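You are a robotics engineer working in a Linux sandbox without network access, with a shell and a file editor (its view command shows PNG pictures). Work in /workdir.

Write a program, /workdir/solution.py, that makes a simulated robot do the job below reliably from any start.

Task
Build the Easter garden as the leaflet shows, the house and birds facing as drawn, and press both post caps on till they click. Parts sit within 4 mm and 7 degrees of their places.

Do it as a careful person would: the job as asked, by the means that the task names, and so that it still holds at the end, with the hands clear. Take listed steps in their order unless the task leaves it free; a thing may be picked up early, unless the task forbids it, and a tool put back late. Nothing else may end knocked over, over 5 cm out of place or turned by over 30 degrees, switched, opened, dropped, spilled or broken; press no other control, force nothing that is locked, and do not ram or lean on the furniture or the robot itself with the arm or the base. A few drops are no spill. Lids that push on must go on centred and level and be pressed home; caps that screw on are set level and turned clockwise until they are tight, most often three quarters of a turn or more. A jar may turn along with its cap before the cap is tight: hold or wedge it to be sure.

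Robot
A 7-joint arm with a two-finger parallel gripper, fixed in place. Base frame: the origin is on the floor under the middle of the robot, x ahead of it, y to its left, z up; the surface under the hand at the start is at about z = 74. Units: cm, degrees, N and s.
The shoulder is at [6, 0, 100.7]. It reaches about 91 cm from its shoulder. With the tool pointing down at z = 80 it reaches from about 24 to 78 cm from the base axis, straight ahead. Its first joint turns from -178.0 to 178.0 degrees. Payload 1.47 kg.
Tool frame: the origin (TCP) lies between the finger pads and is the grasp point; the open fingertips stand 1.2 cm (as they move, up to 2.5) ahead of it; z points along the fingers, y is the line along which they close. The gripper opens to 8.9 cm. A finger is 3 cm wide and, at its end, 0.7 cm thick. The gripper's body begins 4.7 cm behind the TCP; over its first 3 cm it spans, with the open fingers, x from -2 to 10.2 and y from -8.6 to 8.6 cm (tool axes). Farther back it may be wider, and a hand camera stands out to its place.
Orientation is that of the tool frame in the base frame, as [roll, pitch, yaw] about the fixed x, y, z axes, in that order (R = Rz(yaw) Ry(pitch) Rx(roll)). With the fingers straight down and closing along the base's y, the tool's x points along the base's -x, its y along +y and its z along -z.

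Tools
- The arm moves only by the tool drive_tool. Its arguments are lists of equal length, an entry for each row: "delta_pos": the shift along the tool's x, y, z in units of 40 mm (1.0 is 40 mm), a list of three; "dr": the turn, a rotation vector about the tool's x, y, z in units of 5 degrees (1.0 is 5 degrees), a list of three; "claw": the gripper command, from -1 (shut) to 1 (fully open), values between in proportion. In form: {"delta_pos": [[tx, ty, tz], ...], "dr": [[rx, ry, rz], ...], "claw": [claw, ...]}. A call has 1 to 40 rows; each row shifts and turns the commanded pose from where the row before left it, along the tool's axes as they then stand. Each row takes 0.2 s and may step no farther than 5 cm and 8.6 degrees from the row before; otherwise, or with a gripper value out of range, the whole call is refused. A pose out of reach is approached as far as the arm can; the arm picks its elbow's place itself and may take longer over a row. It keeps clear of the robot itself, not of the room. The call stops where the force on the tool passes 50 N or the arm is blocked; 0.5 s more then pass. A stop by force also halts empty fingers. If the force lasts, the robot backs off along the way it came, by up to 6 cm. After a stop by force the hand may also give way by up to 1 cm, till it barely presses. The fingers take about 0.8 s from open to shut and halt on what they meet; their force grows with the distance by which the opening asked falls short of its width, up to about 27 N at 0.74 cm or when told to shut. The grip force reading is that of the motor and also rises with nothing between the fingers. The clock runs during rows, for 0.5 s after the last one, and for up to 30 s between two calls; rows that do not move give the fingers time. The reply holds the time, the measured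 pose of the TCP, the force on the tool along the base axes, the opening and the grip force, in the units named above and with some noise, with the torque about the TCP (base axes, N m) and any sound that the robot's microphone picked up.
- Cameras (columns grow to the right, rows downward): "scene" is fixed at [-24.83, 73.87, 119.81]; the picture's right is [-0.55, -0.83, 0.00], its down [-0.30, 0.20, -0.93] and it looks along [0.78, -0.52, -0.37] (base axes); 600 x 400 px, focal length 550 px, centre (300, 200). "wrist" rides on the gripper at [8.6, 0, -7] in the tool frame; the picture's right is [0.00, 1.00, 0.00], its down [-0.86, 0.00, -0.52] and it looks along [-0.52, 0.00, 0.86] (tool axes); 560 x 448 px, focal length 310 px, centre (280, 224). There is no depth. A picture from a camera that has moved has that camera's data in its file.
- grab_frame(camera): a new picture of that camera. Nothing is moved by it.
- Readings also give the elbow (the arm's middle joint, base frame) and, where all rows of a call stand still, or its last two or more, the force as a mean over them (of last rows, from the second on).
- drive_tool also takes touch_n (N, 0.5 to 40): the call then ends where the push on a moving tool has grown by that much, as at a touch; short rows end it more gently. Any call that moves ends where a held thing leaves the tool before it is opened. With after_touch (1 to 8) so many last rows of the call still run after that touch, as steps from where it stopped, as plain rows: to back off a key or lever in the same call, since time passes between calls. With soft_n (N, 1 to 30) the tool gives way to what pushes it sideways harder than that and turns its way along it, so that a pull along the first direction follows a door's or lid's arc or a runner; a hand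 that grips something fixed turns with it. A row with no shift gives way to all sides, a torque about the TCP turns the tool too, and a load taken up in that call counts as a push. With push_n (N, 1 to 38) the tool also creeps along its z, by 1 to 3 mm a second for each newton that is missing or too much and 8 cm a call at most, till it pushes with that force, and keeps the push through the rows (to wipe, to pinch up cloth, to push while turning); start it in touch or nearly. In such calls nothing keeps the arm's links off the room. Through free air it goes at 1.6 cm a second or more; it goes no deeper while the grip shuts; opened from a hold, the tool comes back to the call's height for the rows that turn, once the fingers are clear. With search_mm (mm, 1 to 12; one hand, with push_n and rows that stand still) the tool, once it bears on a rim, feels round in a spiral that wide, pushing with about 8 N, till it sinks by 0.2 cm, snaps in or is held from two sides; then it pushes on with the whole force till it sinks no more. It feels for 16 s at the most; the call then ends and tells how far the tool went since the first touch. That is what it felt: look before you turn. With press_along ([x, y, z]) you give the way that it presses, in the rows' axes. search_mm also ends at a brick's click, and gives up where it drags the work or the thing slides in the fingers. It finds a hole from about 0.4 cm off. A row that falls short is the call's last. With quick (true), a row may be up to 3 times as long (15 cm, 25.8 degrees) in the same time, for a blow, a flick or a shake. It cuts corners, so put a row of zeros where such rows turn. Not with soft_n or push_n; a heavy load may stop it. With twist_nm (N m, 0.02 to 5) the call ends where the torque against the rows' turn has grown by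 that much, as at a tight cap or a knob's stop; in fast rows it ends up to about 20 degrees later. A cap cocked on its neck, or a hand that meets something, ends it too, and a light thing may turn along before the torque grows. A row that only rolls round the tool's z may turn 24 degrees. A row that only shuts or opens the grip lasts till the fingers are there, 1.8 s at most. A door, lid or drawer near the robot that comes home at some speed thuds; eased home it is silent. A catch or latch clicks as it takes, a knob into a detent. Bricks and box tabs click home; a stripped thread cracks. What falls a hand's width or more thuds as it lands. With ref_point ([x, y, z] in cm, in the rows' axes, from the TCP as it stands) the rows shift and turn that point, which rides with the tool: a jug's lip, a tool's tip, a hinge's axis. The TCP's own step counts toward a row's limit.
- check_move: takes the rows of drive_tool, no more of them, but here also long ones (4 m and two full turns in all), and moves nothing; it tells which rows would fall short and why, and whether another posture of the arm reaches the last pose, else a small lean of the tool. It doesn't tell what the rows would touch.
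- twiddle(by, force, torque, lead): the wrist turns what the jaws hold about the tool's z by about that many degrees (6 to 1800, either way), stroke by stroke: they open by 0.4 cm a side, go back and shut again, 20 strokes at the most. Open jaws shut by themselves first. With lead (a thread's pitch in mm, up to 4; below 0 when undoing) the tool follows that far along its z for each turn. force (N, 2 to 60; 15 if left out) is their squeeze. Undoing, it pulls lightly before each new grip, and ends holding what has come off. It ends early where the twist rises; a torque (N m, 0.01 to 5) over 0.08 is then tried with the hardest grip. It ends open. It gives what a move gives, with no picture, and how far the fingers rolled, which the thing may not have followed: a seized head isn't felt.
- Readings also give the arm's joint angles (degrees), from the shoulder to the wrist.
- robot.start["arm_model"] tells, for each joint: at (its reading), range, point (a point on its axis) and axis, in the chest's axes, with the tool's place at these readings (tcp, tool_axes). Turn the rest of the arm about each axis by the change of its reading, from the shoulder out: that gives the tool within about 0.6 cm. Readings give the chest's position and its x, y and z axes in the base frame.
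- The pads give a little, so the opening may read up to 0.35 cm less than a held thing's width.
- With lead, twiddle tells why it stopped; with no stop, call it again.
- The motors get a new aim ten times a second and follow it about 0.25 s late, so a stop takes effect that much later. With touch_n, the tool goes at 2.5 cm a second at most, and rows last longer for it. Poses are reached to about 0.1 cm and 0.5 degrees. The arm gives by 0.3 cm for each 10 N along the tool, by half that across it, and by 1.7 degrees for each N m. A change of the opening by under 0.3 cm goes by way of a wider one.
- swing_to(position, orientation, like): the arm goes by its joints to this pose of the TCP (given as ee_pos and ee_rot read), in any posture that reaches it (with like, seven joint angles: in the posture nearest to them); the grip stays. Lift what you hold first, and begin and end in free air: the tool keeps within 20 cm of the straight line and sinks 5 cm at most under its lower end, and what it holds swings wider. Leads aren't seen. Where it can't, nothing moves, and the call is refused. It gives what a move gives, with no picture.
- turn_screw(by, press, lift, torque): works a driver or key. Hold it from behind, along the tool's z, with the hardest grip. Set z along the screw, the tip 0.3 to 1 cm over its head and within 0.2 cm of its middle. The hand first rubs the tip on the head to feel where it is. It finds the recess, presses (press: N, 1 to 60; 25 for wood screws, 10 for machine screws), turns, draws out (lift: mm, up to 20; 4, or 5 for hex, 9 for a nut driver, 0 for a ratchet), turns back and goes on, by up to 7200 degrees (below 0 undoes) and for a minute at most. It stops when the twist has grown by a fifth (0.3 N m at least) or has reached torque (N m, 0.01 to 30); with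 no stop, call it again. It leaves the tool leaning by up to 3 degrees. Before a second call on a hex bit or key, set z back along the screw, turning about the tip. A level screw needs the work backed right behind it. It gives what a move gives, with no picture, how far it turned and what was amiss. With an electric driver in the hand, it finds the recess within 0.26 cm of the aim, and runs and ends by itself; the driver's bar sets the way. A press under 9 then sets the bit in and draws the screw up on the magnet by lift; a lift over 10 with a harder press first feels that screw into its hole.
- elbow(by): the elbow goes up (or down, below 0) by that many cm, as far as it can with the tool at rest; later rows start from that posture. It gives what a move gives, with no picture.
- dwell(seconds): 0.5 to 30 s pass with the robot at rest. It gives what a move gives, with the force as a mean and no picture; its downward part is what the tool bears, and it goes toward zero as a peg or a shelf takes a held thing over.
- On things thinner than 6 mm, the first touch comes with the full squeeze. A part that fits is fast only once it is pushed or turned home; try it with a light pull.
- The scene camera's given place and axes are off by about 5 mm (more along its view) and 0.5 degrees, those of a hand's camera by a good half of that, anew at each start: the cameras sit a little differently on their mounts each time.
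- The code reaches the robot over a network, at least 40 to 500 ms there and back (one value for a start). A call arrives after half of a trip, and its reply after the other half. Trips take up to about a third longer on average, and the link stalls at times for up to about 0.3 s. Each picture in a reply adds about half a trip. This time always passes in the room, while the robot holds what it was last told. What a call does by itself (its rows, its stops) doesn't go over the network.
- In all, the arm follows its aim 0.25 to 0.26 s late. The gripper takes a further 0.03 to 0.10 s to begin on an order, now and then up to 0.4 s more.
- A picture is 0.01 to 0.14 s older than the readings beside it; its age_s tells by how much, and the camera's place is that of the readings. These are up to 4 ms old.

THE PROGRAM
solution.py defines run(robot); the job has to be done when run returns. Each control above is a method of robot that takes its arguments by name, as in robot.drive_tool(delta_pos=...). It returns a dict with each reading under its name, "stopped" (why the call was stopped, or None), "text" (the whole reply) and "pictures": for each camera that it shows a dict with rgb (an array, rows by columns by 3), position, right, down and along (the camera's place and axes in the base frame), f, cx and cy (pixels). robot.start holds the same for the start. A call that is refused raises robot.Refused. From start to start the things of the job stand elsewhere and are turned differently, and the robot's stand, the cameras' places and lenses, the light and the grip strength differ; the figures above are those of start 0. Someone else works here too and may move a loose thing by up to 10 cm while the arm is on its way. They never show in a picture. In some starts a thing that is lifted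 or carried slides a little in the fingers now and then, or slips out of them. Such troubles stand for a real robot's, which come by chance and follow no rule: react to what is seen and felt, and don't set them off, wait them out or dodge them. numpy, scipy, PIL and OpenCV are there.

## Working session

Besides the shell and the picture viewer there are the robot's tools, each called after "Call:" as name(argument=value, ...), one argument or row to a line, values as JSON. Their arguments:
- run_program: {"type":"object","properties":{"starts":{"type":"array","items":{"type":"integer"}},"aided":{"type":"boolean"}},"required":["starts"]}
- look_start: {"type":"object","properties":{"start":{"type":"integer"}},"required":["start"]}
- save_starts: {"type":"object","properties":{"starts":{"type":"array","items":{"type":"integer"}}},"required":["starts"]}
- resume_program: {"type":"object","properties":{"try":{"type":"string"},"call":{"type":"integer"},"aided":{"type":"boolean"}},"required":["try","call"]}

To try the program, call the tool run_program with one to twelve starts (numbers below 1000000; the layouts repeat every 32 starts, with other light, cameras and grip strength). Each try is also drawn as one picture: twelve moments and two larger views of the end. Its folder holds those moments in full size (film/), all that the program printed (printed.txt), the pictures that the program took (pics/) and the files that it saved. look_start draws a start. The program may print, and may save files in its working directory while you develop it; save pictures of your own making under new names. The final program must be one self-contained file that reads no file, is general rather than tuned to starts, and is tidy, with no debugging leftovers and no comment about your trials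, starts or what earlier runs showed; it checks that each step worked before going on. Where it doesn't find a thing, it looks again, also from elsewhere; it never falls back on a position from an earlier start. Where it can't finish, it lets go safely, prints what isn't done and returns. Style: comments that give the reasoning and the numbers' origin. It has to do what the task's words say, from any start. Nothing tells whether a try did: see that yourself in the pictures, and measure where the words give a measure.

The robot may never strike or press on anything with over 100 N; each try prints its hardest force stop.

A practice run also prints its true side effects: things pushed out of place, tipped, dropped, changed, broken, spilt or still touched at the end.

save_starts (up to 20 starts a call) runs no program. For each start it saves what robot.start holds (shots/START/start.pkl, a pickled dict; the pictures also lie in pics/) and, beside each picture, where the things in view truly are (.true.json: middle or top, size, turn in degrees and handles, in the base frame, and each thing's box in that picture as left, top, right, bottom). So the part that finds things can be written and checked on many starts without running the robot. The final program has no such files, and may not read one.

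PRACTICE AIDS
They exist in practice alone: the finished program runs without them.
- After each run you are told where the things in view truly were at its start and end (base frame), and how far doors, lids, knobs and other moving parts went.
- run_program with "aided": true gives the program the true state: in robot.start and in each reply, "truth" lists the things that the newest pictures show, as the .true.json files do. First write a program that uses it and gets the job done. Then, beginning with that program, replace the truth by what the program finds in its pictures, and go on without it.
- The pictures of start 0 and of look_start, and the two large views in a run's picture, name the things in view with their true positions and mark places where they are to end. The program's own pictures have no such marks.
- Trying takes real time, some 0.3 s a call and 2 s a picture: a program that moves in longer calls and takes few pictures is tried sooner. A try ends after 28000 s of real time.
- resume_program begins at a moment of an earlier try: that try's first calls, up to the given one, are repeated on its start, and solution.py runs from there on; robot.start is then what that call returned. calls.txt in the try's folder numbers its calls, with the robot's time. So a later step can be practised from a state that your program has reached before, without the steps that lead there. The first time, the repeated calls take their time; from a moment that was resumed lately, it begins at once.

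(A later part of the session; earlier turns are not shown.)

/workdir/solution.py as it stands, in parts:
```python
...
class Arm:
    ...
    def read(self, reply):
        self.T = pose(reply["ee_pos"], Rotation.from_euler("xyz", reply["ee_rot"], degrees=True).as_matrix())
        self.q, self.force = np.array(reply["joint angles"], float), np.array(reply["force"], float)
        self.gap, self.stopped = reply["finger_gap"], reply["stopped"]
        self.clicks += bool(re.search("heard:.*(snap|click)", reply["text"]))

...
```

View /workdir/runs/031_start42/film.png

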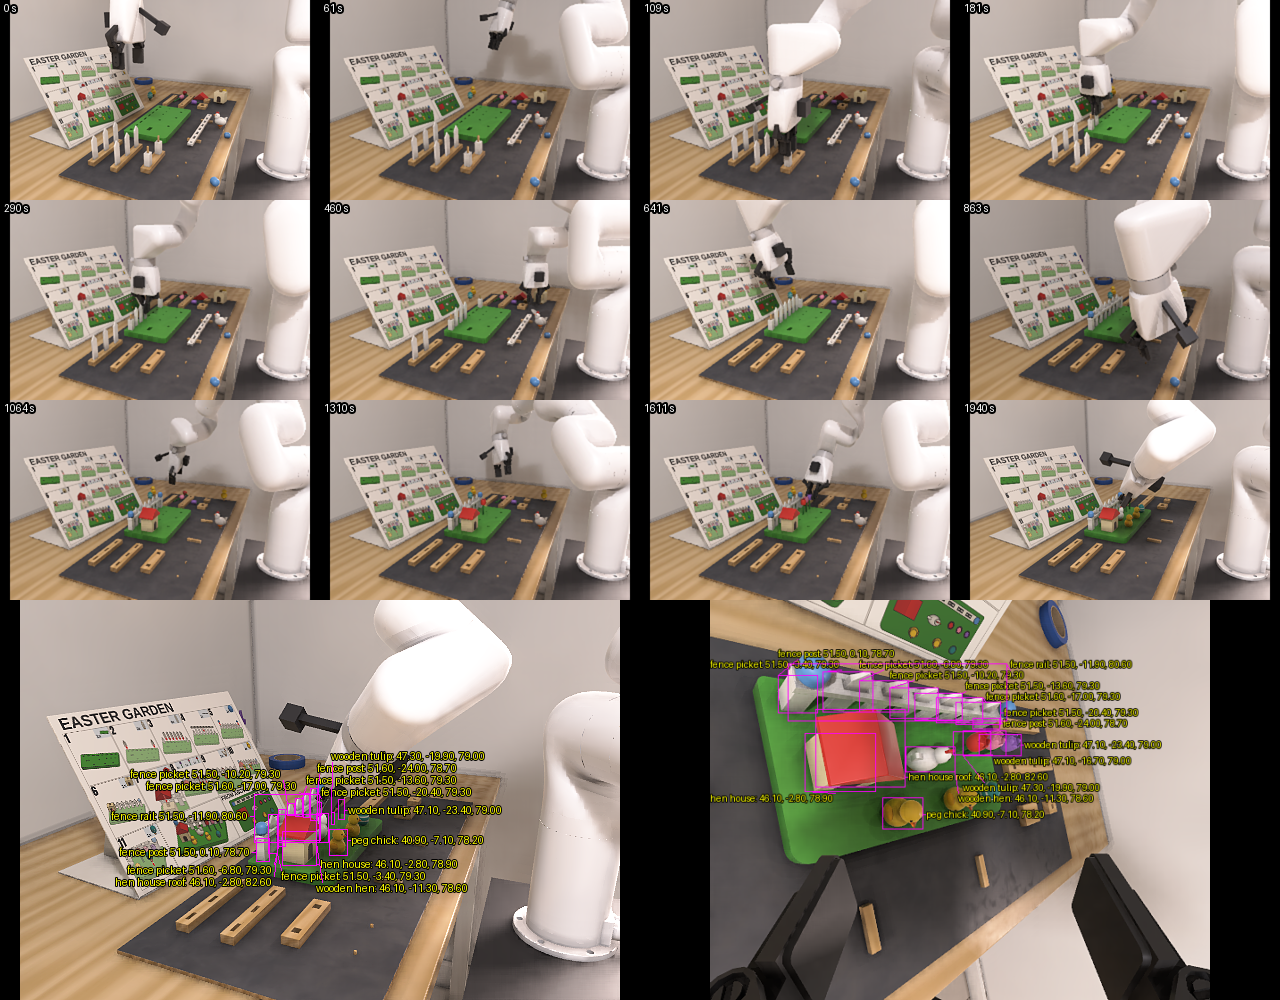

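```bash
cd /workdir; cat dev/build.sh; ls -la src; wc -l src/*.py; cp solution.py dev/solution_run031_dev.py; ./dev/build.sh; grep -c "development hooks" solution.py; python3 -c "import ast;ast.parse(open('solution.py').read());print('ok')"; wc solution.py; grep -n "open(\|pickle\|imwrite\|\.save(" solution.py; md5sum solution.py
```

```text
#!/bin/bash
cd /workdir; cat src/*.py "$@" > solution.py; python3 -m py_compile solution.py
total 152
drwxr-xr-x  2 agent agent  4096 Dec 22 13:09 .
drwxr-xr-x 10 agent agent  4096 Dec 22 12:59 ..
-rw-r--r--  1 agent agent  6183 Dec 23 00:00 a_geom.py
-rw-r--r--  1 agent agent 10387 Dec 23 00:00 b_kit.py
-rw-r--r--  1 agent agent  4172 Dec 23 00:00 c_kin.py
-rw-r--r--  1 agent agent 10969 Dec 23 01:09 d_vision.py
-rw-r--r--  1 agent agent 23850 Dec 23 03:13 e_find.py
-rw-r--r--  1 agent agent  5958 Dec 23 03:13 e_world.py
-rw-r--r--  1 agent agent  4078 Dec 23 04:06 f_arm.py
-rw-r--r--  1 agent agent 20184 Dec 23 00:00 g_plan.py
-rw-r--r--  1 agent agent 11191 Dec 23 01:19 h_scout.py
-rw-r--r--  1 agent agent 15196 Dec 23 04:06 i_fit.py
-rw-r--r--  1 agent agent 18050 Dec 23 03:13 j_job.py
   160 src/a_geom.py
   188 src/b_kit.py
    73 src/c_kin.py
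   202 src/d_vision.py
   396 src/e_find.py
   116 src/e_world.py
    81 src/f_arm.py
   338 src/g_plan.py
   225 src/h_scout.py
   282 src/i_fit.py
   334 src/j_job.py
  2395 total
0
ok
  2395  16686 130218 solution.py
d1f2ef112314570df3dadf7ac85d9a84  solution.py
```

```bash
cd /workdir; cat src/f_arm.py src/i_fit.py
```

```text
# ---------------------------------------------------------------------------------------------
# Moving the arm
# ---------------------------------------------------------------------------------------------

class Arm:
    """The robot's controls in terms of poses. Rows add to the commanded pose, so that is kept as `aim`."""

    WIDEST = 8.88
    GIVE = np.array([0.015, 0.015, 0.03])  # cm per N across and along the tool

    def __init__(self, robot):
        self.robot, self.kinematics = robot, Kinematics(robot.start)
        self.clicks = 0  # heard so far
        self.read(robot.start)
        self.aim, self.asked_gap, self.mount = self.T, self.gap, np.eye(4)
        self.camera = inv(self.T) @ camera_pose(robot.start["pictures"]["wrist"])

    def read(self, reply):
        self.T = pose(reply["ee_pos"], Rotation.from_euler("xyz", reply["ee_rot"], degrees=True).as_matrix())
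        self.q, self.force = np.array(reply["joint angles"], float), np.array(reply["force"], float)
        self.gap, self.stopped = reply["finger_gap"], reply["stopped"]
        self.clicks += bool(re.search("heard:.*(snap|click)", reply["text"]))

    def swing(self, T, q):
        """Goes by the joints to T in the posture q. A wide turn that the robot refuses is made in halves."""
        orientation = Rotation.from_matrix(T[:3, :3]).as_euler("xyz", degrees=True).tolist()
        try:
            self.read(self.robot.swing_to(position=T[:3, 3].tolist(), orientation=orientation, like=q.tolist()))
            self.aim = self.T if self.stopped else T
        except self.robot.Refused:
            if np.abs(q - self.q).max() < 40:
                raise
            half = (self.q + q) / 2
            self.swing(self.kinematics.forward(half)[0][0], half)
            if not self.stopped:
                self.swing(T, q)

    def drive(self, shifts, turns, **options):
        """Rows in cm and degrees."""
        claw = float(np.clip(2 * self.asked_gap / self.WIDEST - 1, -1, 1))
        reply = self.robot.drive_tool(delta_pos=(np.array(shifts) / 4).tolist(), dr=(np.array(turns) / 5).tolist(),
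                                      claw=[claw] * len(shifts), **options)
        self.read(reply)
        if self.stopped or "out of reach" in reply["text"]:  # the next rows then start from where the tool is
            load = self.force @ self.T[:3, :3] * (np.linalg.norm(self.force) > 3)
            self.aim = self.T @ pose(-self.GIVE * load)

    def line(self, T, step=1.5, **options):
        """Goes straight to T in rows of `step` cm (0.2 s each)."""
        move = inv(self.aim) @ T
        twist = Rotation.from_matrix(move[:3, :3]).as_rotvec()
        needed = max(np.linalg.norm(move[:3, 3]) / step, np.degrees(np.linalg.norm(twist)) / 4)
        rows = int(np.clip(np.ceil(needed), 1, 40))
        shifts = Rotation.from_rotvec(np.outer(np.arange(rows), -twist / rows)).apply(move[:3, 3] / rows)
        self.aim = T
        self.drive(shifts, [np.degrees(twist) / rows] * rows, **options)

    def rise(self, height, step=1.5, **options):
        self.line(shifted(self.aim, height * UP), step, **options)

    def set_gap(self, gap):
        self.asked_gap = min(gap, self.WIDEST)
        self.line(self.aim)

    def look(self):
        """A picture is up to 0.14 s older than the pose given with it, so the arm gets time to settle first."""
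        self.read(self.robot.dwell(seconds=0.5))
        picture = self.robot.grab_frame(camera="wrist")["pictures"]["wrist"]
        self.T = camera_pose(picture) @ inv(self.camera)
        return View(picture, self.mount, self.T, self.gap)

    def looking(self, target, along, distance, top, lift=0.0):
        """The tool's pose for the camera to look at the target, the picture's top toward `top`.

        `lift` (degrees) puts the target above the picture's middle, away from the fingers.
        """
        right = unit(np.cross(along, top))
        axes = np.array([right, np.cross(along, right), along]).T @ turn(X_AXIS, -lift)
        return pose(target - distance * along, axes) @ inv(self.camera)


# ---------------------------------------------------------------------------------------------
# Picking up, setting in and pressing home
# ---------------------------------------------------------------------------------------------

# How far a held part's heading may be off, and how far off it still goes in (degrees). The rail's
# ends and a peg's corners have 0.1 cm to spare; flat pads square the other parts well enough.
HEADING = {RAIL: (0.3, 0.5), HEN: (2, 5), CHICK: (3, 5), EGG: (8, 5)}


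class Fitter(Scout):
    """Carries out single moves, checking each stage by touch and by eye."""

    LIGHT = 3.5  # N; enough for a hole's chamfer to lead the foot in, too little to tip the part in the fingers
    FIRM = 10.0  # N; once the hole holds the foot
    HOME = 0.2  # cm that a part may stand proud, half of what the task allows

    def pick(self, part, move, views):
        arm, relief = self.arm, self.world.relief()
        self.open_to(move.opening, relief)
        self.travel(approach_to(part.T @ move.tool), relief)
        self.last_look(part, views)
        tool = part.T @ move.tool
        arm.line(along_tool(tool, -3.0), step=1.0, touch_n=4)
        if not arm.stopped:
            arm.line(tool, step=0.5, touch_n=4)
        if np.linalg.norm(arm.T[:3, 3] - tool[:3, 3]) < 0.35:
            arm.set_gap(0)
            # The pads give by up to 0.35 cm; in a rough pinch the part may turn a narrower side to them.
            if (0.25 if move.rough else move.width - 0.45) < arm.gap < move.width + 0.25:
                # The fingers have centred the part; along the pads it is where they found it.
                self.held = self.gripped = pose(apply(inv(arm.T), tool[:3, 3]) * [1, 0, 1]) @ inv(move.tool)
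                self.part, self.lay, self.grip = part, part.T, arm.gap
                part.T, part.carrier, part.fetched = None, None, move.seat.carrier is self.world.mat
                arm.rise(1.5, step=0.4)
                if self.slipped():
                    part.shunned.append(tool)
                return self.check_grip()
            arm.set_gap(max(move.opening, arm.gap + 0.5))
        part.carrier = None
        part.shunned.append(tool)
        self.withdraw()
        raise Setback("the fingers didn't get it")

    def last_look(self, part, views):
        """Someone may have moved the part while the arm was on its way."""
        world, model, view = self.world, part.model, self.arm.look()
        if part.carrier:
            self.track(part.carrier, [view])
        others = world.screens(part)
        guesses = [part.T]
        if part.carrier and model is not RAIL:  # the holders' wide holes let a part lean
            guesses += [part.T @ pose(R=turn(axis, a)) for axis in (X_AXIS, Y_AXIS) for a in (3, -3)]
        fits = [fit(model, T, [view], near(T, model.middle, (0.2, 0.2, 0.02), (1, 1, 3)), others=others)
                for T in guesses]
        T, support = max(fits, key=lambda f: f[1] + 0.1 * (f is fits[0]))
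        shift, turned = differ(model, T, part.T)
        if support < 0.5 or shift > (0.4 if part.carrier else 0.2) or turned > 8:
            part.carrier = None
            raise Setback("it isn't where it was")
        if views:
            T, _ = fit(model, part.T, views + [view], near(part.T, model.middle, 0.1, 1), (1.5,), others)
        part.T = T

    def slipped(self):
        return self.arm.gap < 0.5 * self.grip

    def check_grip(self):
        if self.slipped():
            self.part.lost_at = np.r_[self.arm.T[:2, 3], self.world.kit[2, 3] + 1]
            self.part.fetched, self.part = False, None
            raise Setback("it slipped out of the fingers")

    def withdraw(self):
        self.arm.line(along_tool(self.arm.aim, -3.0), step=0.75)
        self.arm.rise(3)

    def regard(self, carrier, felt=False):
        """One picture tells how the part sits in the fingers, and where the carrier below it is."""
        self.check_grip()
        view = self.arm.look()
        held = in_fingers(self.part.model, self.held, self.gripped, view, self.world.screens(), felt, self.rng)
        if held is None:
            raise Setback("it hangs askew in the fingers")
        self.held = held
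        return carrier is self.world.mat or self.track(carrier, [view])

    def place(self, move):
        """Takes the held part to one of the move's seats and lets go of it there. Gives that seat."""
        arm, world = self.arm, self.world
        if move.rough:  # how it hangs isn't known, so it gets 2 cm more room and is set down by touch alone
            relief = world.relief()
            self.travel(shifted(raised(relief, move.seat.T @ move.tool, self.load()), 2 * UP), relief)
            self.set_down(move.seat)
            self.let_go(move.opening)
            return move.seat
        for _ in range(4):
            relief = world.relief()
            self.travel(raised(relief, move.seat.T @ inv(self.held), self.load()), relief)
            if not self.regard(move.seat.carrier):
                if move.seat.carrier is not world.plate:
                    raise Setback("the holder doesn't show")
                self.refind_plate()
                continue
            if np.abs(apply(move.tool @ self.held, self.part.model.corners) - self.part.model.corners).max() > 0.3:
                move = self.replan(move, relief)
            above = raised(relief, move.seat.T @ inv(self.held), self.load())
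            if turn_size(above[:3, :3], arm.aim[:3, :3]) < 25 and np.linalg.norm(above[:2, 3] - arm.aim[:2, 3]) < 4:
                arm.line(above)
                if (self.insert if move.seat.depth else self.set_down)(move.seat):
                    self.let_go(move.opening, move.seat)
                    return move.seat
        raise Setback("it doesn't come to rest over its place")

    def replan(self, move, relief):
        """With the part as it really sits in the fingers, another of the seats may suit the hand better."""
        now = (self.arm.T @ self.held)[:3, :3]
        nearby = [Seat(s.carrier, s.on_carrier, s.depth, s.cost + turn_size(s.T[:3, :3], now) / 30) for s in move.seats]
        grasp = Grasps([inv(self.held)], [move.width], [move.opening], [0.0])
        move = plan_move(grasp, None, nearby, relief, self.router)
        if move is None:
            raise Setback("it sits too badly in the fingers")
        return move

    def over(self, seat, height, off=(0, 0, 0)):
        """The tool's pose with the part so high over its seat, and off by (x, y, degrees) in the seat's frame."""
        return shifted(seat.T @ pose((*off[:2], 0), turn(UP, off[2])) @ inv(self.held), height * UP)

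    def proud(self, seat):
        return (self.arm.T @ self.held)[2, 3] - seat.T[2, 3]

    def set_down(self, seat):
        self.arm.line(self.over(seat, 0.7), step=0.5, touch_n=4)
        if not self.arm.stopped:
            self.arm.line(self.over(seat, -0.8), step=0.1, touch_n=2)
        self.check_grip()
        return True

    def insert(self, seat):
        """From straight above, gets the part into its seat, with a new look and a wider search each time round.

        Gives False if the part has turned so far in the fingers that the hand's room must be checked anew.
        """
        arm = self.arm
        for breadth in (1, 1.5, 2.5):
            arm.line(self.over(seat, seat.depth + 1.2), step=0.5, touch_n=4)  # so high, foot and hole show apart
            if arm.stopped:
                arm.rise(1.0)
            self.regard(seat.carrier, felt=breadth > 1)
            if turn_size(self.over(seat, 0)[:3, :3], arm.aim[:3, :3]) > 12:
                return False
            if self.feel_in(seat, breadth):
                return True
        arm.rise(1.5)
        raise Setback("it didn't go in")

    def feel_in(self, seat, breadth):
        """Dabs the foot at the hole, each time where the misses so far leave the best odds. Tells whether it went in.

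        A hole takes the foot only from 0.1 cm off, and the joints' friction lets the arm stray by
        as much. Sliding the foot over the rim instead would tip the part or drag the loose plate.
        """
        arm, rng, model = self.arm, self.rng, self.part.model
        doubt, slack = HEADING.get(model, (0, 360))
        sight = unit(seat.T[:3, 3] - apply(self.over(seat, 0), CAMERA_PLACE))
        # Guesses at the picture's error. It tells distance worst, and such an error shows in the touches' height.
        errors = rng.standard_t(3, (4000, 3)) * (0.06, 0.06, 0.05)
        errors += 0.1 * rng.standard_t(3, (4000, 1)) * (sight @ seat.T[:3, :3])
        guesses, lifts = breadth * np.c_[errors[:, :2], doubt * rng.standard_t(3, len(errors))], breadth * errors[:, 2]
        guesses[0], odds = 0, np.ones(len(guesses))
        guesses[:, 2] = guesses[:, 2].clip(-20, 20)  # farther round, the hand might meet a neighbour

        def takes(feet, window, degrees=slack):
            return np.exp(-0.5 * (((feet[:, None] - guesses) / (window, window, degrees)) ** 2).sum(-1))

        chances, rim, jams = takes(guesses[:400], 0.08), seat.depth - 0.06, 0
        # So far in, it can be let go; over the holders the fingers may touch down first, and it drops the rest.
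        enough = seat.depth - 0.35 if seat.carrier is self.world.holders else min(seat.depth - 0.5, 0.7)
        for _ in range(8):
            guess = guesses[(chances @ odds).argmax()]
            arm.line(self.over(seat, seat.depth + 0.3, guess), step=0.3, touch_n=self.LIGHT)
            height = self.sink(seat, self.LIGHT)
            if height < self.HOME + 0.1:
                return height > -0.3 or bool(arm.stopped)  # else it met no bottom, so it isn't where it is thought
            amiss = seat.depth - height
            if amiss < -2.5:  # more than a slide that the picture could have missed
                raise Setback("it meets something on its way down")
            if model is not RAIL and abs(amiss) > 0.22 and (amiss < 0 or not self.held_sideways()):
                self.held = inv(arm.T) @ shifted(arm.T @ self.held, amiss * UP)  # it is on the rim, so it has slid
                return False
            rim = max(rim, height)
            caught = height < rim - 0.06  # on the hole's chamfer, where a harder push centres it and turns it true
            if caught and self.sink(seat, (1 + breadth) * self.LIGHT) < enough:
                return True
            foot = inv(seat.T) @ arm.T @ self.held
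            foot = np.r_[foot[:2, 3], np.degrees(np.arctan2(foot[1, 0], foot[0, 0]))][None]
            expected = seat.depth + lifts - 0.12 * takes(foot, 0.1, 360)[0]  # the chamfers are 0.12 cm deep
            odds *= (1 - 0.85 * takes(foot, 0.06)[0]) / (1 + ((height - expected) / 0.05) ** 2)
            if caught and model in (HEN, CHICK, EGG):  # centred and still not going in, so its corners may be turned
                odds *= 1 - 0.7 * takes(foot, 0.3)[0]
            if self.proud(seat) < seat.depth - 0.15:
                arm.rise(seat.depth + 0.2 - self.proud(seat), step=0.4)
                jams += 1
            if jams >= 3 * breadth:  # it must be askew in the fingers
                break
        return False

    def sink(self, seat, force):
        """Lowers the part as long as it gains ground. Gives how proud it then stands.

        The arm stops 0.25 s late and takes 30 N a cm, so at 0.2 cm a second it overshoots by 1.5 N.
        A touch also takes the strain out of the arm, so that the next push starts better centred.
        """
        arm, before = self.arm, min(seat.depth, self.proud(seat))
        arm.rise(before - 0.6 - self.proud(seat), step=0.04, touch_n=force)
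        while self.HOME < self.proud(seat) < before - 0.03:
            before = self.proud(seat)
            if arm.stopped and before > 0.6:
                arm.rise(-0.5, step=0.04, touch_n=force)
            else:
                arm.rise(-before - 0.5, step=0.1, touch_n=self.FIRM if before < 0.6 else force)
        self.check_grip()
        return self.proud(seat)

    def held_sideways(self):
        """Whether a hole holds the foot: along the fingers' closing line the part can't give way in them."""
        arm, start = self.arm, self.arm.aim
        arm.line(start @ pose((0, 0.35, 0)), step=0.04, touch_n=2.5)
        held = bool(arm.stopped)
        arm.line(start)
        return held

    def let_go(self, opening, seat=None):
        """A hole takes the part over as the fingers open; on the mat it stays about as it was held."""
        arm, part = self.arm, self.part
        arm.line(arm.T)  # takes the load off, so that nothing springs when the fingers open
        part.T, part.carrier = (seat.T, seat.carrier) if seat and seat.depth else (arm.T @ self.held, None)
        self.part = None
        arm.set_gap(opening)
        self.withdraw()

    def standing(self, part, seat, views):
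        """How high the views show the part over its seat; None if it doesn't stand there."""
        model, others = part.model, self.world.screens(part)
        self.track(seat.carrier, views)
        guesses = [shifted(seat.T, height * UP) for height in np.arange(0, seat.depth, 0.45)]
        fits = [fit(model, T, views, near(T, (0, 0, 0), (0.04, 0.04, 0.2), 2), others=others) for T in guesses]
        T, support = max(fits, key=lambda f: f[1] - 0.1 * abs(f[0][2, 3] - seat.T[2, 3]))
        height = T[2, 3] - seat.T[2, 3]
        shift, turned = differ(model, T, shifted(seat.T, height * UP))
        if support < 0.55 or shift > 0.3 or turned > 5.5:
            return None
        part.T = T
        return height

    def faces_right(self, part, seat):
        """A peg fits its hole in several ways; of these the seat's must suit a close look best."""
        views = self.views_of(apply(seat.T, part.model.corners), (20, 25), 3, 45, [part])
        evidences, others = [Evidence(view, self.world, [part]) for view in views], self.world.screens(part)
        ways = [Sighting(part.model, seat.T @ pose(R=turn(UP, a)), evidences, others) for a in (0, 90, 180, 270)]
        best = max(ways, key=lambda s: s.merit)
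        return turn_size(best.T[:3, :3], seat.T[:3, :3]) < 45

    def press(self, part, force):
        """Presses on the top of a part with the shut fingers."""
        arm, relief = self.arm, self.world.relief()
        points = apply(part.T, part.model.points)
        top = points[points[:, 2] > points[:, 2].max() - 0.1]
        top = np.r_[top[:, :2].mean(0), top[:, 2].max()]
        down = [self.world.plate.T[:3, :3] @ turn(UP, a) @ turn(X_AXIS, 180) for a in range(0, 360, 15)]
        tools = np.array([pose(top + (fingertip(0) + 0.3) * UP, R) for R in down])
        q, good = self.router.postures(relief, tools)
        free = room(relief, tools, 0.0)
        cost = np.where(good & (free >= 0), cramp(free) + strain_of(q) + np.abs(q - arm.q).max(1) / 180, np.inf)
        if not np.isfinite(cost.min()):
            raise Setback("there is no room to press it")
        tool = tools[cost.argmin()]
        self.open_to(0.0, relief)
        self.travel(tool, relief)
        arm.rise(-1.5 - force * Arm.GIVE[2], step=0.15, touch_n=force)
        arm.line(shifted(tool, 5 * UP))
```

```bash
cd /workdir; cat src/j_job.py; python3 -m pyflakes solution.py 2>&1 | head
```

```text
# ---------------------------------------------------------------------------------------------
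# The job
# ---------------------------------------------------------------------------------------------

class Step:
    """One part's place on the plate: its foot's pose there, and how deep it goes in."""

    def __init__(self, model, on_plate, depth):
        self.model, self.on_plate, self.depth = model, on_plate, depth
        self.part, self.seat = None, None  # the part that goes there, and how it stands once it does
        self.moves, self.clicks = 0, 0  # the moves spent on it, and the clicks heard before the first

    def seats(self, plate):
        return [Seat(plate, self.on_plate @ S, self.depth) for S in self.model.symmetries]


def leaflet_steps():
    """The steps in the leaflet's order."""
    def at(xy, z, facing=0):
        return pose((*xy, z), turn(UP, facing))

    pegged, socketed = PLATE_TOP - PEG, PLATE_TOP - SOCKET
    shoulder = pegged + 4.7  # of the posts; the pickets' tips stand 3 cm higher, the posts' pins 1.8 cm
    rows = ([(POST, at((x, FENCE_Y), pegged), PEG) for x in POST_XS]
            + [(PICKET, at((x, FENCE_Y), socketed), SOCKET) for x in PICKET_XS]
            + [(RAIL, at((0, FENCE_Y), shoulder), 3.0)]
            + [(CAP, at((x, FENCE_Y), shoulder + 0.8), 1.0) for x in POST_XS]
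            + [(HOUSE, at(HOUSE_HOLE, pegged), PEG), (ROOF, at(HOUSE_HOLE, pegged + 5.69), PEG)]
            + [(TULIPS[paint], at(hole, socketed), SOCKET) for paint, hole in TULIP_HOLES.items()]
            + [(HEN, at(HEN_HOLE, pegged), PEG)]  # looks to the right
            + [(CHICK, at(hole, pegged, -90), PEG) for hole in CHICK_HOLES]  # look to the front
            + [(EGG, at(EGG_HOLE, pegged), PEG)])
    return [Step(*row) for row in rows]


# The holders in which a part can be stood up for a new grasp: their holes, the depth, and the ways that it fits.
STANDS = {POST: (RACKED_POSTS, PEG, 4), PICKET: (RACKED_PICKETS, SOCKET, 2), HOUSE: ([HOUSE_STAND], PEG, 2),
          **{model: (PEG_STANDS, PEG, 4) for model in (HEN, CHICK, EGG)},
          **{model: (TULIP_STANDS, SOCKET, 12) for model in TULIPS.values()}}
STEADY = (ROOF, CAP, RAIL, HOUSE)  # these also stand on the bare mat


class Builder(Fitter):
    """Decides which move comes next, and starts over where one goes wrong."""

    DETOUR = 4.0  # what a second grasp costs, on the scale of a move's costs
    RISKY = 9.0  # a grasp that costs more is both cramped and at the pads' rim
    MOVES = 20  # for one step; most take one or two, a part that has fallen four or five

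    def __init__(self, robot):
        super().__init__(robot)
        self.steps = leaflet_steps()
        self.troubles = (Setback, robot.Refused, ValueError)  # the last where a fit has too little to go on

    def free_spots(self, relief, start):
        """The two roomiest places on the mat: away from its edges, at an easy reach and not far from `start`."""
        kit = self.world.kit
        grid = apply(kit, box(np.arange(-32.0, 33), np.arange(-1.0, 20), (0,)))
        reach = np.linalg.norm((grid - self.router.kinematics.shoulder)[:, :2], axis=1)
        cost = -sum((relief.at(grid, margin) < kit[2, 3] + 0.05) * 1.0 for margin in (1.5, 2.5, 3.5, 4.5, 6.0))
        cost += 0.1 * (relief.at(grid, 10.0) - kit[2, 3])
        cost += ((reach - 48) / 16) ** 2 + np.linalg.norm(grid - start, axis=1) / 40
        first = grid[cost.argmin()]
        return [first, grid[np.where(np.linalg.norm(grid - first, axis=1) > 10, cost, np.inf).argmin()]]

    def rests(self, model, R, relief, start, lift=0.0):
        """Seats on the mat (or by `lift` over it) for a part in the attitude R, in every heading."""
        seats, kit = [], self.world.kit
        places, headings = self.free_spots(relief, start), range(0, 360, 30)
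        if model is RAIL:  # it only has room along the mat, before or behind its rests
            askew = np.degrees(np.arctan2(R[:, 0] @ kit[:3, 1], R[:, 0] @ kit[:3, 0]))
            places, headings = apply(kit, [(0, -4.5, 0), (0, 4.5, 0)]), (-askew, 180 - askew)
        for rank, place in enumerate(places):
            for heading in headings:
                turned = turn(UP, heading) @ R
                height = lift - (model.points @ turned[2]).min()
                T = pose(place - turned @ model.middle * [1, 1, 0] + height * UP, turned)
                if headroom(relief, T[None], model.skin, 0.7)[0] > -0.05:
                    seats.append(Seat(self.world.mat, inv(self.world.mat.T) @ T, 0, 0.5 * rank))
        return seats

    def stands(self, model, relief):
        holes, depth, ways = STANDS.get(model, ((), 0, 0))
        seats = [Seat(self.world.holders, pose((*hole, HOLDER_TOP - depth), turn(UP, 360 * k / ways)), depth)
                 for hole in holes for k in range(ways)]
        body = model.skin[model.skin[:, 2] > depth + 0.1]
        return [seat for seat in seats
                if min(headroom(relief, seat.T[None], points, 0.4)[0] for points in (body, [depth * UP])) > -0.05]

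    def grasps_on(self, part, relief, rough=False):
        model, T = part.model, part.T
        grasps = Grasps.anyhow(model, T, relief, self.router, self.rng) if rough else Grasps.on(model, T)
        for tool in part.shunned:
            grasps.cost += 4 * (turn_size((T @ grasps.tools)[:, :3, :3], tool[:3, :3]) < 20)
        return grasps

    def leading_on(self, model, stops, seats, relief):
        """Those of some like stops from which a move leads to the seats, with that move's cost added."""
        grasps, known, found = Grasps.on(model, stops[0].T) if stops else None, {}, []
        for stop in stops:
            # On the mat only the heading matters, and for a round part in a stand only the place.
            key = tuple((stop.T[:3, :3] if stop.depth == 0 else stop.T[:3, 3] if model.round else stop.T).round(2).flat)
            if key not in known:
                known[key] = plan_move(grasps, stop.T, seats[::2 if model.round else 1], relief, self.router)
            if known[key]:
                found.append(Seat(stop.carrier, stop.on_carrier, stop.depth, stop.cost + self.DETOUR + known[key].cost))
        return found

    def plan(self, part, seats):
        """The next move toward the seats, or None."""
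        model, relief = part.model, self.world.relief(part)
        grasps = self.grasps_on(part, relief)
        move = plan_move(grasps, part.T, seats, relief, self.router)
        if move and move.cost < 2 * self.DETOUR:
            return move
        if not (move or plan_move(grasps, None, [Seat(part, np.eye(4))], relief, self.router)):
            return None  # it can't even be picked up
        lying = model.settled(part.T[:3, :3])
        attitudes = [lying] * int(lying[2, 2] < 0.99) + [np.eye(3)] * (model in STEADY)
        rests = [self.rests(model, R, relief, part.T[:3, 3]) for R in attitudes]
        stands = self.leading_on(model, self.stands(model, relief), seats, relief)
        # By way of a stand or a free spot; failing that, turned on a free spot so that it can go into a stand.
        for onward in (seats, stands):
            stops = stands + [stop for group in rests for stop in self.leading_on(model, group, onward, relief)]
            moves = [move, plan_move(grasps, part.T, stops, relief, self.router)]
            if any(moves):
                return self.or_roughly(part, min(filter(None, moves), key=lambda m: m.cost))
        return None

    def or_roughly(self, part, move):
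        """The move, or a rough pinch that fetches the part into the open where that is much safer (or the only way)."""
        if move and (move.risk <= self.RISKY or part.fetched):
            return move
        relief = self.world.relief(part)
        if part.fetched:
            stops = self.ways_down(part, relief)
        else:
            stops = self.rests(part.model, part.T[:3, :3], relief, part.T[:3, 3], 0.5)
        rough = plan_move(self.grasps_on(part, relief, rough=True), part.T, stops, relief, self.router)
        return rough if rough and not (move and move.risk < rough.risk + self.DETOUR) else move

    def ways_down(self, part, relief):
        """Seats on the mat that leave a part as upright as can be: laid down, or let go on an edge to tip over."""
        model, R = part.model, part.T[:3, :3]
        righting = np.cross(R[:, 2], UP) + 1e-3 * R[:, 1]
        turns = [(righting, a) for a in (0, 45, 65, 85, 105) if a < angle(R[:, 2], UP) + 15]
        stops, laid = [], []
        for axis, a in turns + [(way * R[:, 2], a) for way in (1, -1) for a in (60, 90)] * (not model.round):
            tipped, settled = turn(axis, a) @ R, model.settled(turn(axis, max(a - 12, 0)) @ R)  # 12 degrees to spare
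            tilt = min(angle(settled[2], S[:3, 2]) for S in model.symmetries)
            known = any(angle(settled[2], other[2]) < 20 for other in laid)
            if tilt < 5 and model not in STEADY:
                continue
            laid.append(settled)
            as_before = angle(settled[2], laid[0][2]) < 20
            for attitude, lift, cost in [(settled, 0, 0)] * (not known) + [(tipped, 0.4, 3)] * (not as_before):
                for stop in self.rests(model, attitude, relief, part.T[:3, 3], lift):
                    stop.cost += cost + tilt / 10 + as_before * (4 + 12 * part.fetched)
                    stops.append(stop)
        return stops

    def plan_aside(self, part):
        """Any move into the open, with a proper hold or else roughly."""
        relief = self.world.relief(part)
        stops = self.stands(part.model, relief) + self.ways_down(part, relief)
        return self.or_roughly(part, plan_move(self.grasps_on(part, relief), part.T, stops, relief, self.router))

    def clear_away(self, part):
        """Takes a part to a free spot. Tells whether the hand could get at it."""
        views = [] if part.carrier else self.locate(part)
        move = self.plan_aside(part)
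        if move:
            self.pick(part, move, views)
            self.place(move)
        return bool(move)

    def parts_near(self, points, distance, but, built_in=()):
        """Loose parts, and those of the given models on the plate, that come so near to the points; nearest first."""
        world, tree = self.world, cKDTree(points[:, :2])
        movable = [p for p in world.parts if p.carrier is None or p.carrier is world.plate and p.model in built_in]
        gaps = {p: tree.query(apply(p.T, p.model.skin)[:, :2])[0].min()
                for p in movable if p is not but and p.T is not None}
        return sorted((p for p in gaps if gaps[p] < distance), key=lambda p: (p.carrier is not None, gaps[p]))

    def make_room(self, part):
        """Clears away what keeps the hand from a part, even if that was already built in."""
        fenced = any(p.model is RAIL and p.carrier is self.world.plate for p in self.world.parts)
        removable = [HEN, CHICK, EGG, *TULIPS.values()] + [PICKET] * (not fenced)
        for other in self.parts_near(apply(part.T, part.model.skin), 8, part, removable):
            if self.clear_away(other) and self.clear_away(part):
                return
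        part.put_off += 1
        raise Setback("the hand can't get at it")

    def advance(self, part, seats):
        """Makes one move for the sake of a step. Gives the seat if the part is now in it."""
        def cleared(distance):
            """Whether a stray part so near to the seat has been taken away."""
            return any(map(self.clear_away, self.parts_near(apply(seats[0].T, part.model.skin), distance, part)))

        if cleared(0.5):
            return None
        views = [] if part.carrier is self.world.holders else self.locate(part)
        nearest = min(seats, key=lambda seat: turn_size(seat.T[:3, :3], part.T[:3, :3]))
        shift, turned = differ(part.model, part.T, nearest.T)
        if shift < 0.3 and turned < 6:  # it only looked wrong, or has dropped in
            part.carrier = self.world.plate
            return nearest
        move = self.plan(part, seats)
        if not move and cleared(5):
            return None
        move = move or self.plan_aside(part)
        if not move:
            return self.make_room(part)
        self.pick(part, move, views)
        seat = self.place(move)
        return seat if seat.carrier is self.world.plate else None

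    def confirm(self, part, seat):
        """Sees that a part stands in its seat and faces as drawn, and presses it home if it isn't."""
        if part.model.ways == 1 and not self.faces_right(part, seat):
            part.carrier = None
            raise Setback("it faces the wrong way")
        for force in (10, 20, None):
            height = self.standing(part, seat, [self.arm.look()])
            for slant in (45, 20, 60):  # white before white or a sheen may hide its edges from one side
                if height is None or height > self.HOME and slant == 45:
                    views = self.views_of(apply(seat.T, part.model.corners), (20, 25), 2, slant, [part])
                    height = self.standing(part, seat, views)
            if height is not None and height < self.HOME + 0.1 * (force is None):
                return
            if height is None or force is None:
                part.carrier = None
                raise Setback("it doesn't stand in its place")
            self.press(part, force)

    def click_on(self, cap, clicks):
        """Presses a cap until the microphone has heard more than so many clicks."""
        for force in (25, 33, 40):
            if self.arm.clicks == clicks:
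                self.press(cap, force)
        if self.arm.clicks == clicks:
            raise Setback("it didn't click")

    def recover(self):
        """Gets the hand empty and into free air."""
        if self.part is None:
            return
        try:
            self.check_grip()
            model, relief = self.part.model, self.world.relief()
            stops = self.rests(model, model.settled(self.lay[:3, :3]), relief, self.arm.T[:3, 3])
            grasp = Grasps([inv(self.held)], [self.arm.gap], [self.arm.gap + 1.2], [0.0])
            move = plan_move(grasp, None, stops, relief, self.router)
            if move:
                self.place(move)
        except self.troubles as trouble:
            print(f"Setting it down: {trouble}.")
        if self.part:  # as it is, straight down on a free spot, or else where the hand is
            relief = self.world.relief()
            on_spot = pose(self.free_spots(relief, self.arm.T[:3, 3])[0], self.arm.aim[:3, :3])
            with contextlib.suppress(*self.troubles):
                self.travel(raised(relief, on_spot, self.load()), relief)
            self.arm.rise(self.world.kit[2, 3] - self.arm.aim[2, 3], step=0.4, touch_n=3)
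            self.let_go(self.arm.gap + 1.2)

    def attempt(self, title, action, *arguments):
        """Tells whether an action went through. If it didn't, says why and empties the hand."""
        try:
            action(*arguments)
            return True
        except self.troubles as trouble:
            print(f"{title}: {trouble}.")
        self.recover()
        return False

    def is_done(self, step):
        return step.seat is not None and step.part.carrier is self.world.plate

    def work_on(self, step):
        """Spends one move on a step. A part that can't be had yields to its like, whose going may make room."""
        world = self.world
        if step.part is None:
            step.clicks = self.arm.clicks
        taken = [other.part for other in self.steps if other is not step]
        step.part = min((p for p in world.parts if p.model is step.model and p not in taken),
                        key=lambda p: (p.put_off, p is not step.part, p.T is None))
        step.seat, step.moves = None, step.moves + 1
        seat = self.advance(step.part, step.seats(world.plate))
        if seat:
            self.confirm(step.part, seat)
            if step.model is CAP:
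                self.click_on(step.part, step.clicks)
            step.seat = seat

    def inspect(self, steps):
        """Looks the steps' parts over once more, since a later move may have knocked an earlier part."""
        plate = self.world.plate
        views = self.views_of(apply(plate.T, PLATE.corners), (27, 32), 4, 35, self.world.things())
        heights = [self.standing(step.part, step.seat, views) for step in steps]
        for step, height in zip(steps, heights):
            doubtful = height is None or height > self.HOME + 0.1
            if doubtful and not self.attempt("The " + step.part.name, self.confirm, step.part, step.seat):
                step.seat = None

    def carry_out(self, steps, watched):
        """Does the steps, looks the watched ones over and mends what that shows. Tells whether all are done."""
        for inspected in (False, True):
            while (step := next((s for s in steps if not self.is_done(s)), None)):
                if step.moves == self.MOVES:
                    return False
                self.attempt("The " + NAMES[step.model], self.work_on, step)
            if not (inspected or any(self.attempt("Looking it over", self.inspect, watched) for _ in range(3))):
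                return False
        return True

    def build(self):
        """Tells whether the garden was finished. The fence is looked over before the rail shuts it in."""
        fence = [step for step in self.steps if step.model in (POST, PICKET)]
        return (any(self.attempt("Looking around", self.get_bearings) for _ in range(3))
                and self.carry_out(fence, fence) and self.carry_out(self.steps, self.steps[len(fence):]))


def run(robot):
    builder = Builder(robot)
    finished = builder.build()
    builder.arm.rise(8)
    if finished:
        print("The garden is built, and both caps have clicked.")
    else:
        left = [NAMES[step.model] for step in builder.steps if not builder.is_done(step)]
        print(f"Not done: {', '.join(left) or 'the last look'}.")
python3.13: No module named pyflakes
```

Call:
run_program(
  starts=[24,25,26,27],
)

```text
start 24: the program ran to its end; ended at 1983 s after 1098 calls; force stops 0; side effects: none; picture: runs/032_start24/film.png
truly, at the start (base frame, cm): fence picket middle [30.8, 56.9, 78.6], turned -45.0 degrees; fence picket middle [34.3, 53.4, 78.6], turned -45.0 degrees; fence picket middle [37.8, 49.9, 78.6], turned -45.0 degrees; fence picket middle [25.8, 52.0, 78.6], turned -45.0 degrees; fence picket middle [29.3, 48.4, 78.6], turned -45.0 degrees; fence picket middle [32.9, 44.9, 78.6], turned -45.0 degrees; fence post middle [22.3, 44.9, 78.0], turned -45.0 degrees; fence post middle [26.9, 40.3, 78.0], turned -45.0 degrees; fence rail middle [37.5, 20.5, 75.8], turned -45.0 degrees; hen house middle [30.1, 19.6, 78.0], turned 133.0 degrees; hen house roof middle [33.8, 13.4, 75.9], turned -131.0 degrees; wooden tulip middle [55.5, -3.8, 75.3], turned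 75.0 degrees; wooden tulip middle [75.7, -1.4, 74.7], turned 30.0 degrees; wooden tulip middle [82.6, 18.3, 74.7], turned -2.0 degrees; wooden hen middle [66.9, -3.1, 77.7], turned 137.0 degrees; peg chick middle [84.1, 3.2, 76.7], turned -173.0 degrees
truly, at the end (base frame, cm): fence picket middle [58.1, 29.1, 79.3], turned 135.0 degrees; fence picket middle [55.7, 31.5, 79.3], turned 135.0 degrees; fence picket middle [53.3, 33.9, 79.3], turned 135.0 degrees; fence picket middle [50.9, 36.3, 79.3], turned 135.0 degrees; fence picket middle [48.5, 38.7, 79.3], turned 135.0 degrees; fence picket middle [46.1, 41.1, 79.3], turned -45.0 degrees; fence post middle [60.5, 26.6, 78.7], turned -45.0 degrees; fence post middle [43.6, 43.6, 78.7], turned 45.0 degrees; fence rail middle [52.1, 35.1, 80.6], turned -45.0 degrees; hen house middle [41.7, 37.8, 78.9], turned -45.0 degrees; hen house roof middle [41.7, 37.8, 82.6], turned -45.0 degrees; wooden tulip middle [52.3, 28.6, 79.0], turned 143.0 degrees; wooden tulip middle [54.7, 26.2, 79.0], turned -137.0 degrees; wooden tulip middle [57.0, 23.9, 79.0], turned -140.0 degrees; wooden hen middle [47.8, 31.7, 78.6], turned -45.0 degrees; peg chick middle [47.1, 25.3, 78.2], turned -44.0 degrees
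The cap: it isn't where it was.
The cap: no way there.
The cap: no way there.
The cap: no way there.
The cap: no way there.
The house: it isn't where it was.
The pink tulip: it isn't where it was.
The garden is built, and both caps have clicked.

start 25: the program ran to its end; ended at 1404 s after 879 calls; force stops 0; side effects: none; picture: runs/032_start25/film.png
truly, at the start (base frame, cm): fence picket middle [62.0, 48.5, 78.6], turned -90.0 degrees; fence picket middle [62.0, 43.5, 78.6], turned -90.0 degrees; fence picket middle [62.0, 38.5, 78.6], turned -90.0 degrees; fence picket middle [55.0, 48.5, 78.6], turned -90.0 degrees; fence picket middle [55.0, 43.5, 78.6], turned -90.0 degrees; fence picket middle [55.0, 38.5, 78.6], turned -90.0 degrees; fence post middle [47.5, 46.0, 78.0], turned -90.0 degrees; fence post middle [47.5, 39.5, 78.0], turned -90.0 degrees; fence rail middle [41.0, 18.0, 75.8], turned -90.0 degrees; hen house middle [38.3, -9.8, 78.0], turned 116.0 degrees; hen house roof middle [33.7, 1.2, 76.0], turned -114.0 degrees; wooden tulip middle [68.1, -9.0, 75.0], turned 145.0 degrees; wooden tulip middle [42.0, -0.6, 75.3], turned 129.0 degrees; wooden hen middle [47.8, -16.9, 77.7], turned -166.0 degrees; peg chick middle [52.7, -22.4, 76.7], turned -119.0 degrees; peg chick middle [71.7, -20.3, 76.7], turned -168.0 degrees
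truly, at the end (base frame, cm): fence picket middle [61.6, 9.6, 79.3], turned -90.0 degrees; fence picket middle [61.7, 13.0, 79.3], turned 90.0 degrees; fence picket middle [61.7, 16.4, 79.3], turned -90.0 degrees; fence picket middle [61.6, 19.8, 79.3], turned -90.0 degrees; fence picket middle [61.6, 23.2, 79.3], turned -90.0 degrees; fence picket middle [61.6, 26.6, 79.3], turned -90.0 degrees; fence post middle [61.7, 6.1, 78.7], turned -90.0 degrees; fence post middle [61.7, 30.1, 78.7], turned -90.0 degrees; fence rail middle [61.7, 18.1, 80.6], turned -90.0 degrees; hen house middle [56.2, 27.2, 78.9], turned -90.0 degrees; hen house roof middle [56.2, 27.2, 82.6], turned 90.0 degrees; wooden tulip middle [57.2, 13.3, 79.0], turned -178.0 degrees; wooden tulip middle [57.2, 9.9, 79.0], turned 150.0 degrees; wooden tulip middle [57.2, 6.6, 79.0], turned 131.0 degrees; wooden hen middle [56.2, 18.7, 78.6], turned -90.0 degrees; peg chick middle [51.2, 14.7, 78.2], turned -92.0 degrees
The garden is built, and both caps have clicked.

start 26: the program ran to its end; ended at 1631 s after 987 calls; force stops 0; side effects: none; picture: runs/032_start26/film.png
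truly, at the start (base frame, cm): fence picket middle [57.0, 13.5, 78.6], turned -90.0 degrees; fence picket middle [57.0, 8.5, 78.6], turned -90.0 degrees; fence picket middle [57.0, 3.5, 78.6], turned -90.0 degrees; fence picket middle [50.0, 13.5, 78.6], turned -90.0 degrees; fence picket middle [50.0, 8.5, 78.6], turned -90.0 degrees; fence picket middle [50.0, 3.5, 78.6], turned -90.0 degrees; fence post middle [42.5, 11.0, 78.0], turned -90.0 degrees; fence post middle [42.5, 4.5, 78.0], turned -90.0 degrees; fence rail middle [36.0, -17.0, 75.8], turned -90.0 degrees; hen house middle [46.2, -47.7, 78.1], turned -20.0 degrees; hen house roof middle [28.5, -23.8, 75.9], turned 91.0 degrees; wooden tulip middle [64.1, -44.7, 75.1], turned -114.0 degrees; wooden tulip middle [58.0, -57.9, 75.0], turned -13.0 degrees; wooden tulip middle [35.8, -42.0, 75.3], turned -127.0 degrees; wooden hen middle [39.9, -36.7, 77.7], turned -157.0 degrees; peg chick middle [26.5, -33.5, 76.7], turned 23.0 degrees
truly, at the end (base frame, cm): fence picket middle [56.7, -25.5, 79.3], turned 90.0 degrees; fence picket middle [56.7, -22.1, 79.3], turned 90.0 degrees; fence picket middle [56.7, -18.7, 79.3], turned 90.0 degrees; fence picket middle [56.7, -15.3, 79.3], turned 90.0 degrees; fence picket middle [56.7, -11.9, 79.3], turned 90.0 degrees; fence picket middle [56.6, -8.5, 79.3], turned 90.0 degrees; fence post middle [56.7, -29.0, 78.7], turned 180.0 degrees; fence post middle [56.7, -5.0, 78.7], turned -89.0 degrees; fence rail middle [56.7, -17.0, 80.6], turned -90.0 degrees; hen house middle [51.3, -7.8, 78.9], turned -90.0 degrees; hen house roof middle [51.3, -7.8, 82.6], turned 90.0 degrees; wooden tulip middle [52.3, -21.8, 79.0], turned -173.0 degrees; wooden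 tulip middle [52.3, -25.1, 79.0], turned 178.0 degrees; wooden tulip middle [52.2, -28.6, 79.0], turned 144.0 degrees; wooden hen middle [51.3, -16.4, 78.6], turned -90.0 degrees; peg chick middle [46.3, -20.4, 78.2], turned -90.0 degrees
The garden is built, and both caps have clicked.

start 27: the program ran to its end; ended at 1676 s after 986 calls; force stops 0; side effects: none; picture: runs/032_start27/film.png
truly, at the start (base frame, cm): fence picket middle [57.0, 23.5, 78.6], turned -90.0 degrees; fence picket middle [57.0, 18.5, 78.6], turned -90.0 degrees; fence picket middle [57.0, 13.5, 78.6], turned -90.0 degrees; fence picket middle [50.0, 23.5, 78.6], turned -90.0 degrees; fence picket middle [50.0, 18.5, 78.6], turned -90.0 degrees; fence picket middle [50.0, 13.5, 78.6], turned -90.0 degrees; fence post middle [42.5, 21.0, 78.0], turned -90.0 degrees; fence post middle [42.5, 14.5, 78.0], turned -90.0 degrees; fence rail middle [36.0, -7.0, 75.8], turned -90.0 degrees; hen house middle [46.8, -31.1, 77.3], turned -92.0 degrees; hen house roof middle [32.6, -37.2, 76.0], turned 39.0 degrees; wooden tulip middle [43.1, -25.6, 75.3], turned 102.0 degrees; wooden tulip middle [65.2, -47.6, 74.7], turned 117.0 degrees; wooden tulip middle [48.7, -50.3, 74.7], turned 138.0 degrees; wooden hen middle [26.8, -11.9, 77.1], turned -85.0 degrees; peg chick middle [29.4, -22.1, 77.3], turned 0.0 degrees
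truly, at the end (base frame, cm): fence picket middle [56.6, -15.5, 79.3], turned 90.0 degrees; fence picket middle [56.6, -12.1, 79.3], turned 90.0 degrees; fence picket middle [56.7, -8.7, 79.3], turned 90.0 degrees; fence picket middle [56.7, -5.3, 79.3], turned 90.0 degrees; fence picket middle [56.7, -1.9, 79.3], turned 90.0 degrees; fence picket middle [56.6, 1.5, 79.3], turned -90.0 degrees; fence post middle [56.6, 4.9, 78.7], turned -90.0 degrees; fence rail middle [56.6, -7.1, 80.6], turned -90.0 degrees; hen house middle [51.3, 2.2, 78.9], turned -90.0 degrees; hen house roof middle [51.3, 2.2, 82.6], turned -90.0 degrees; wooden tulip middle [52.2, -11.8, 79.0], turned 176.0 degrees; wooden tulip middle [52.2, -15.1, 79.0], turned 136.0 degrees; wooden tulip middle [52.2, -18.4, 79.0], turned 179.0 degrees; wooden hen middle [51.2, -6.4, 78.6], turned -91.0 degrees; peg chick middle [46.3, -10.4, 78.2], turned -90.0 degrees; peg chick middle [46.1, -2.2, 78.2], turned -90.0 degrees
The garden is built, and both caps have clicked.
```

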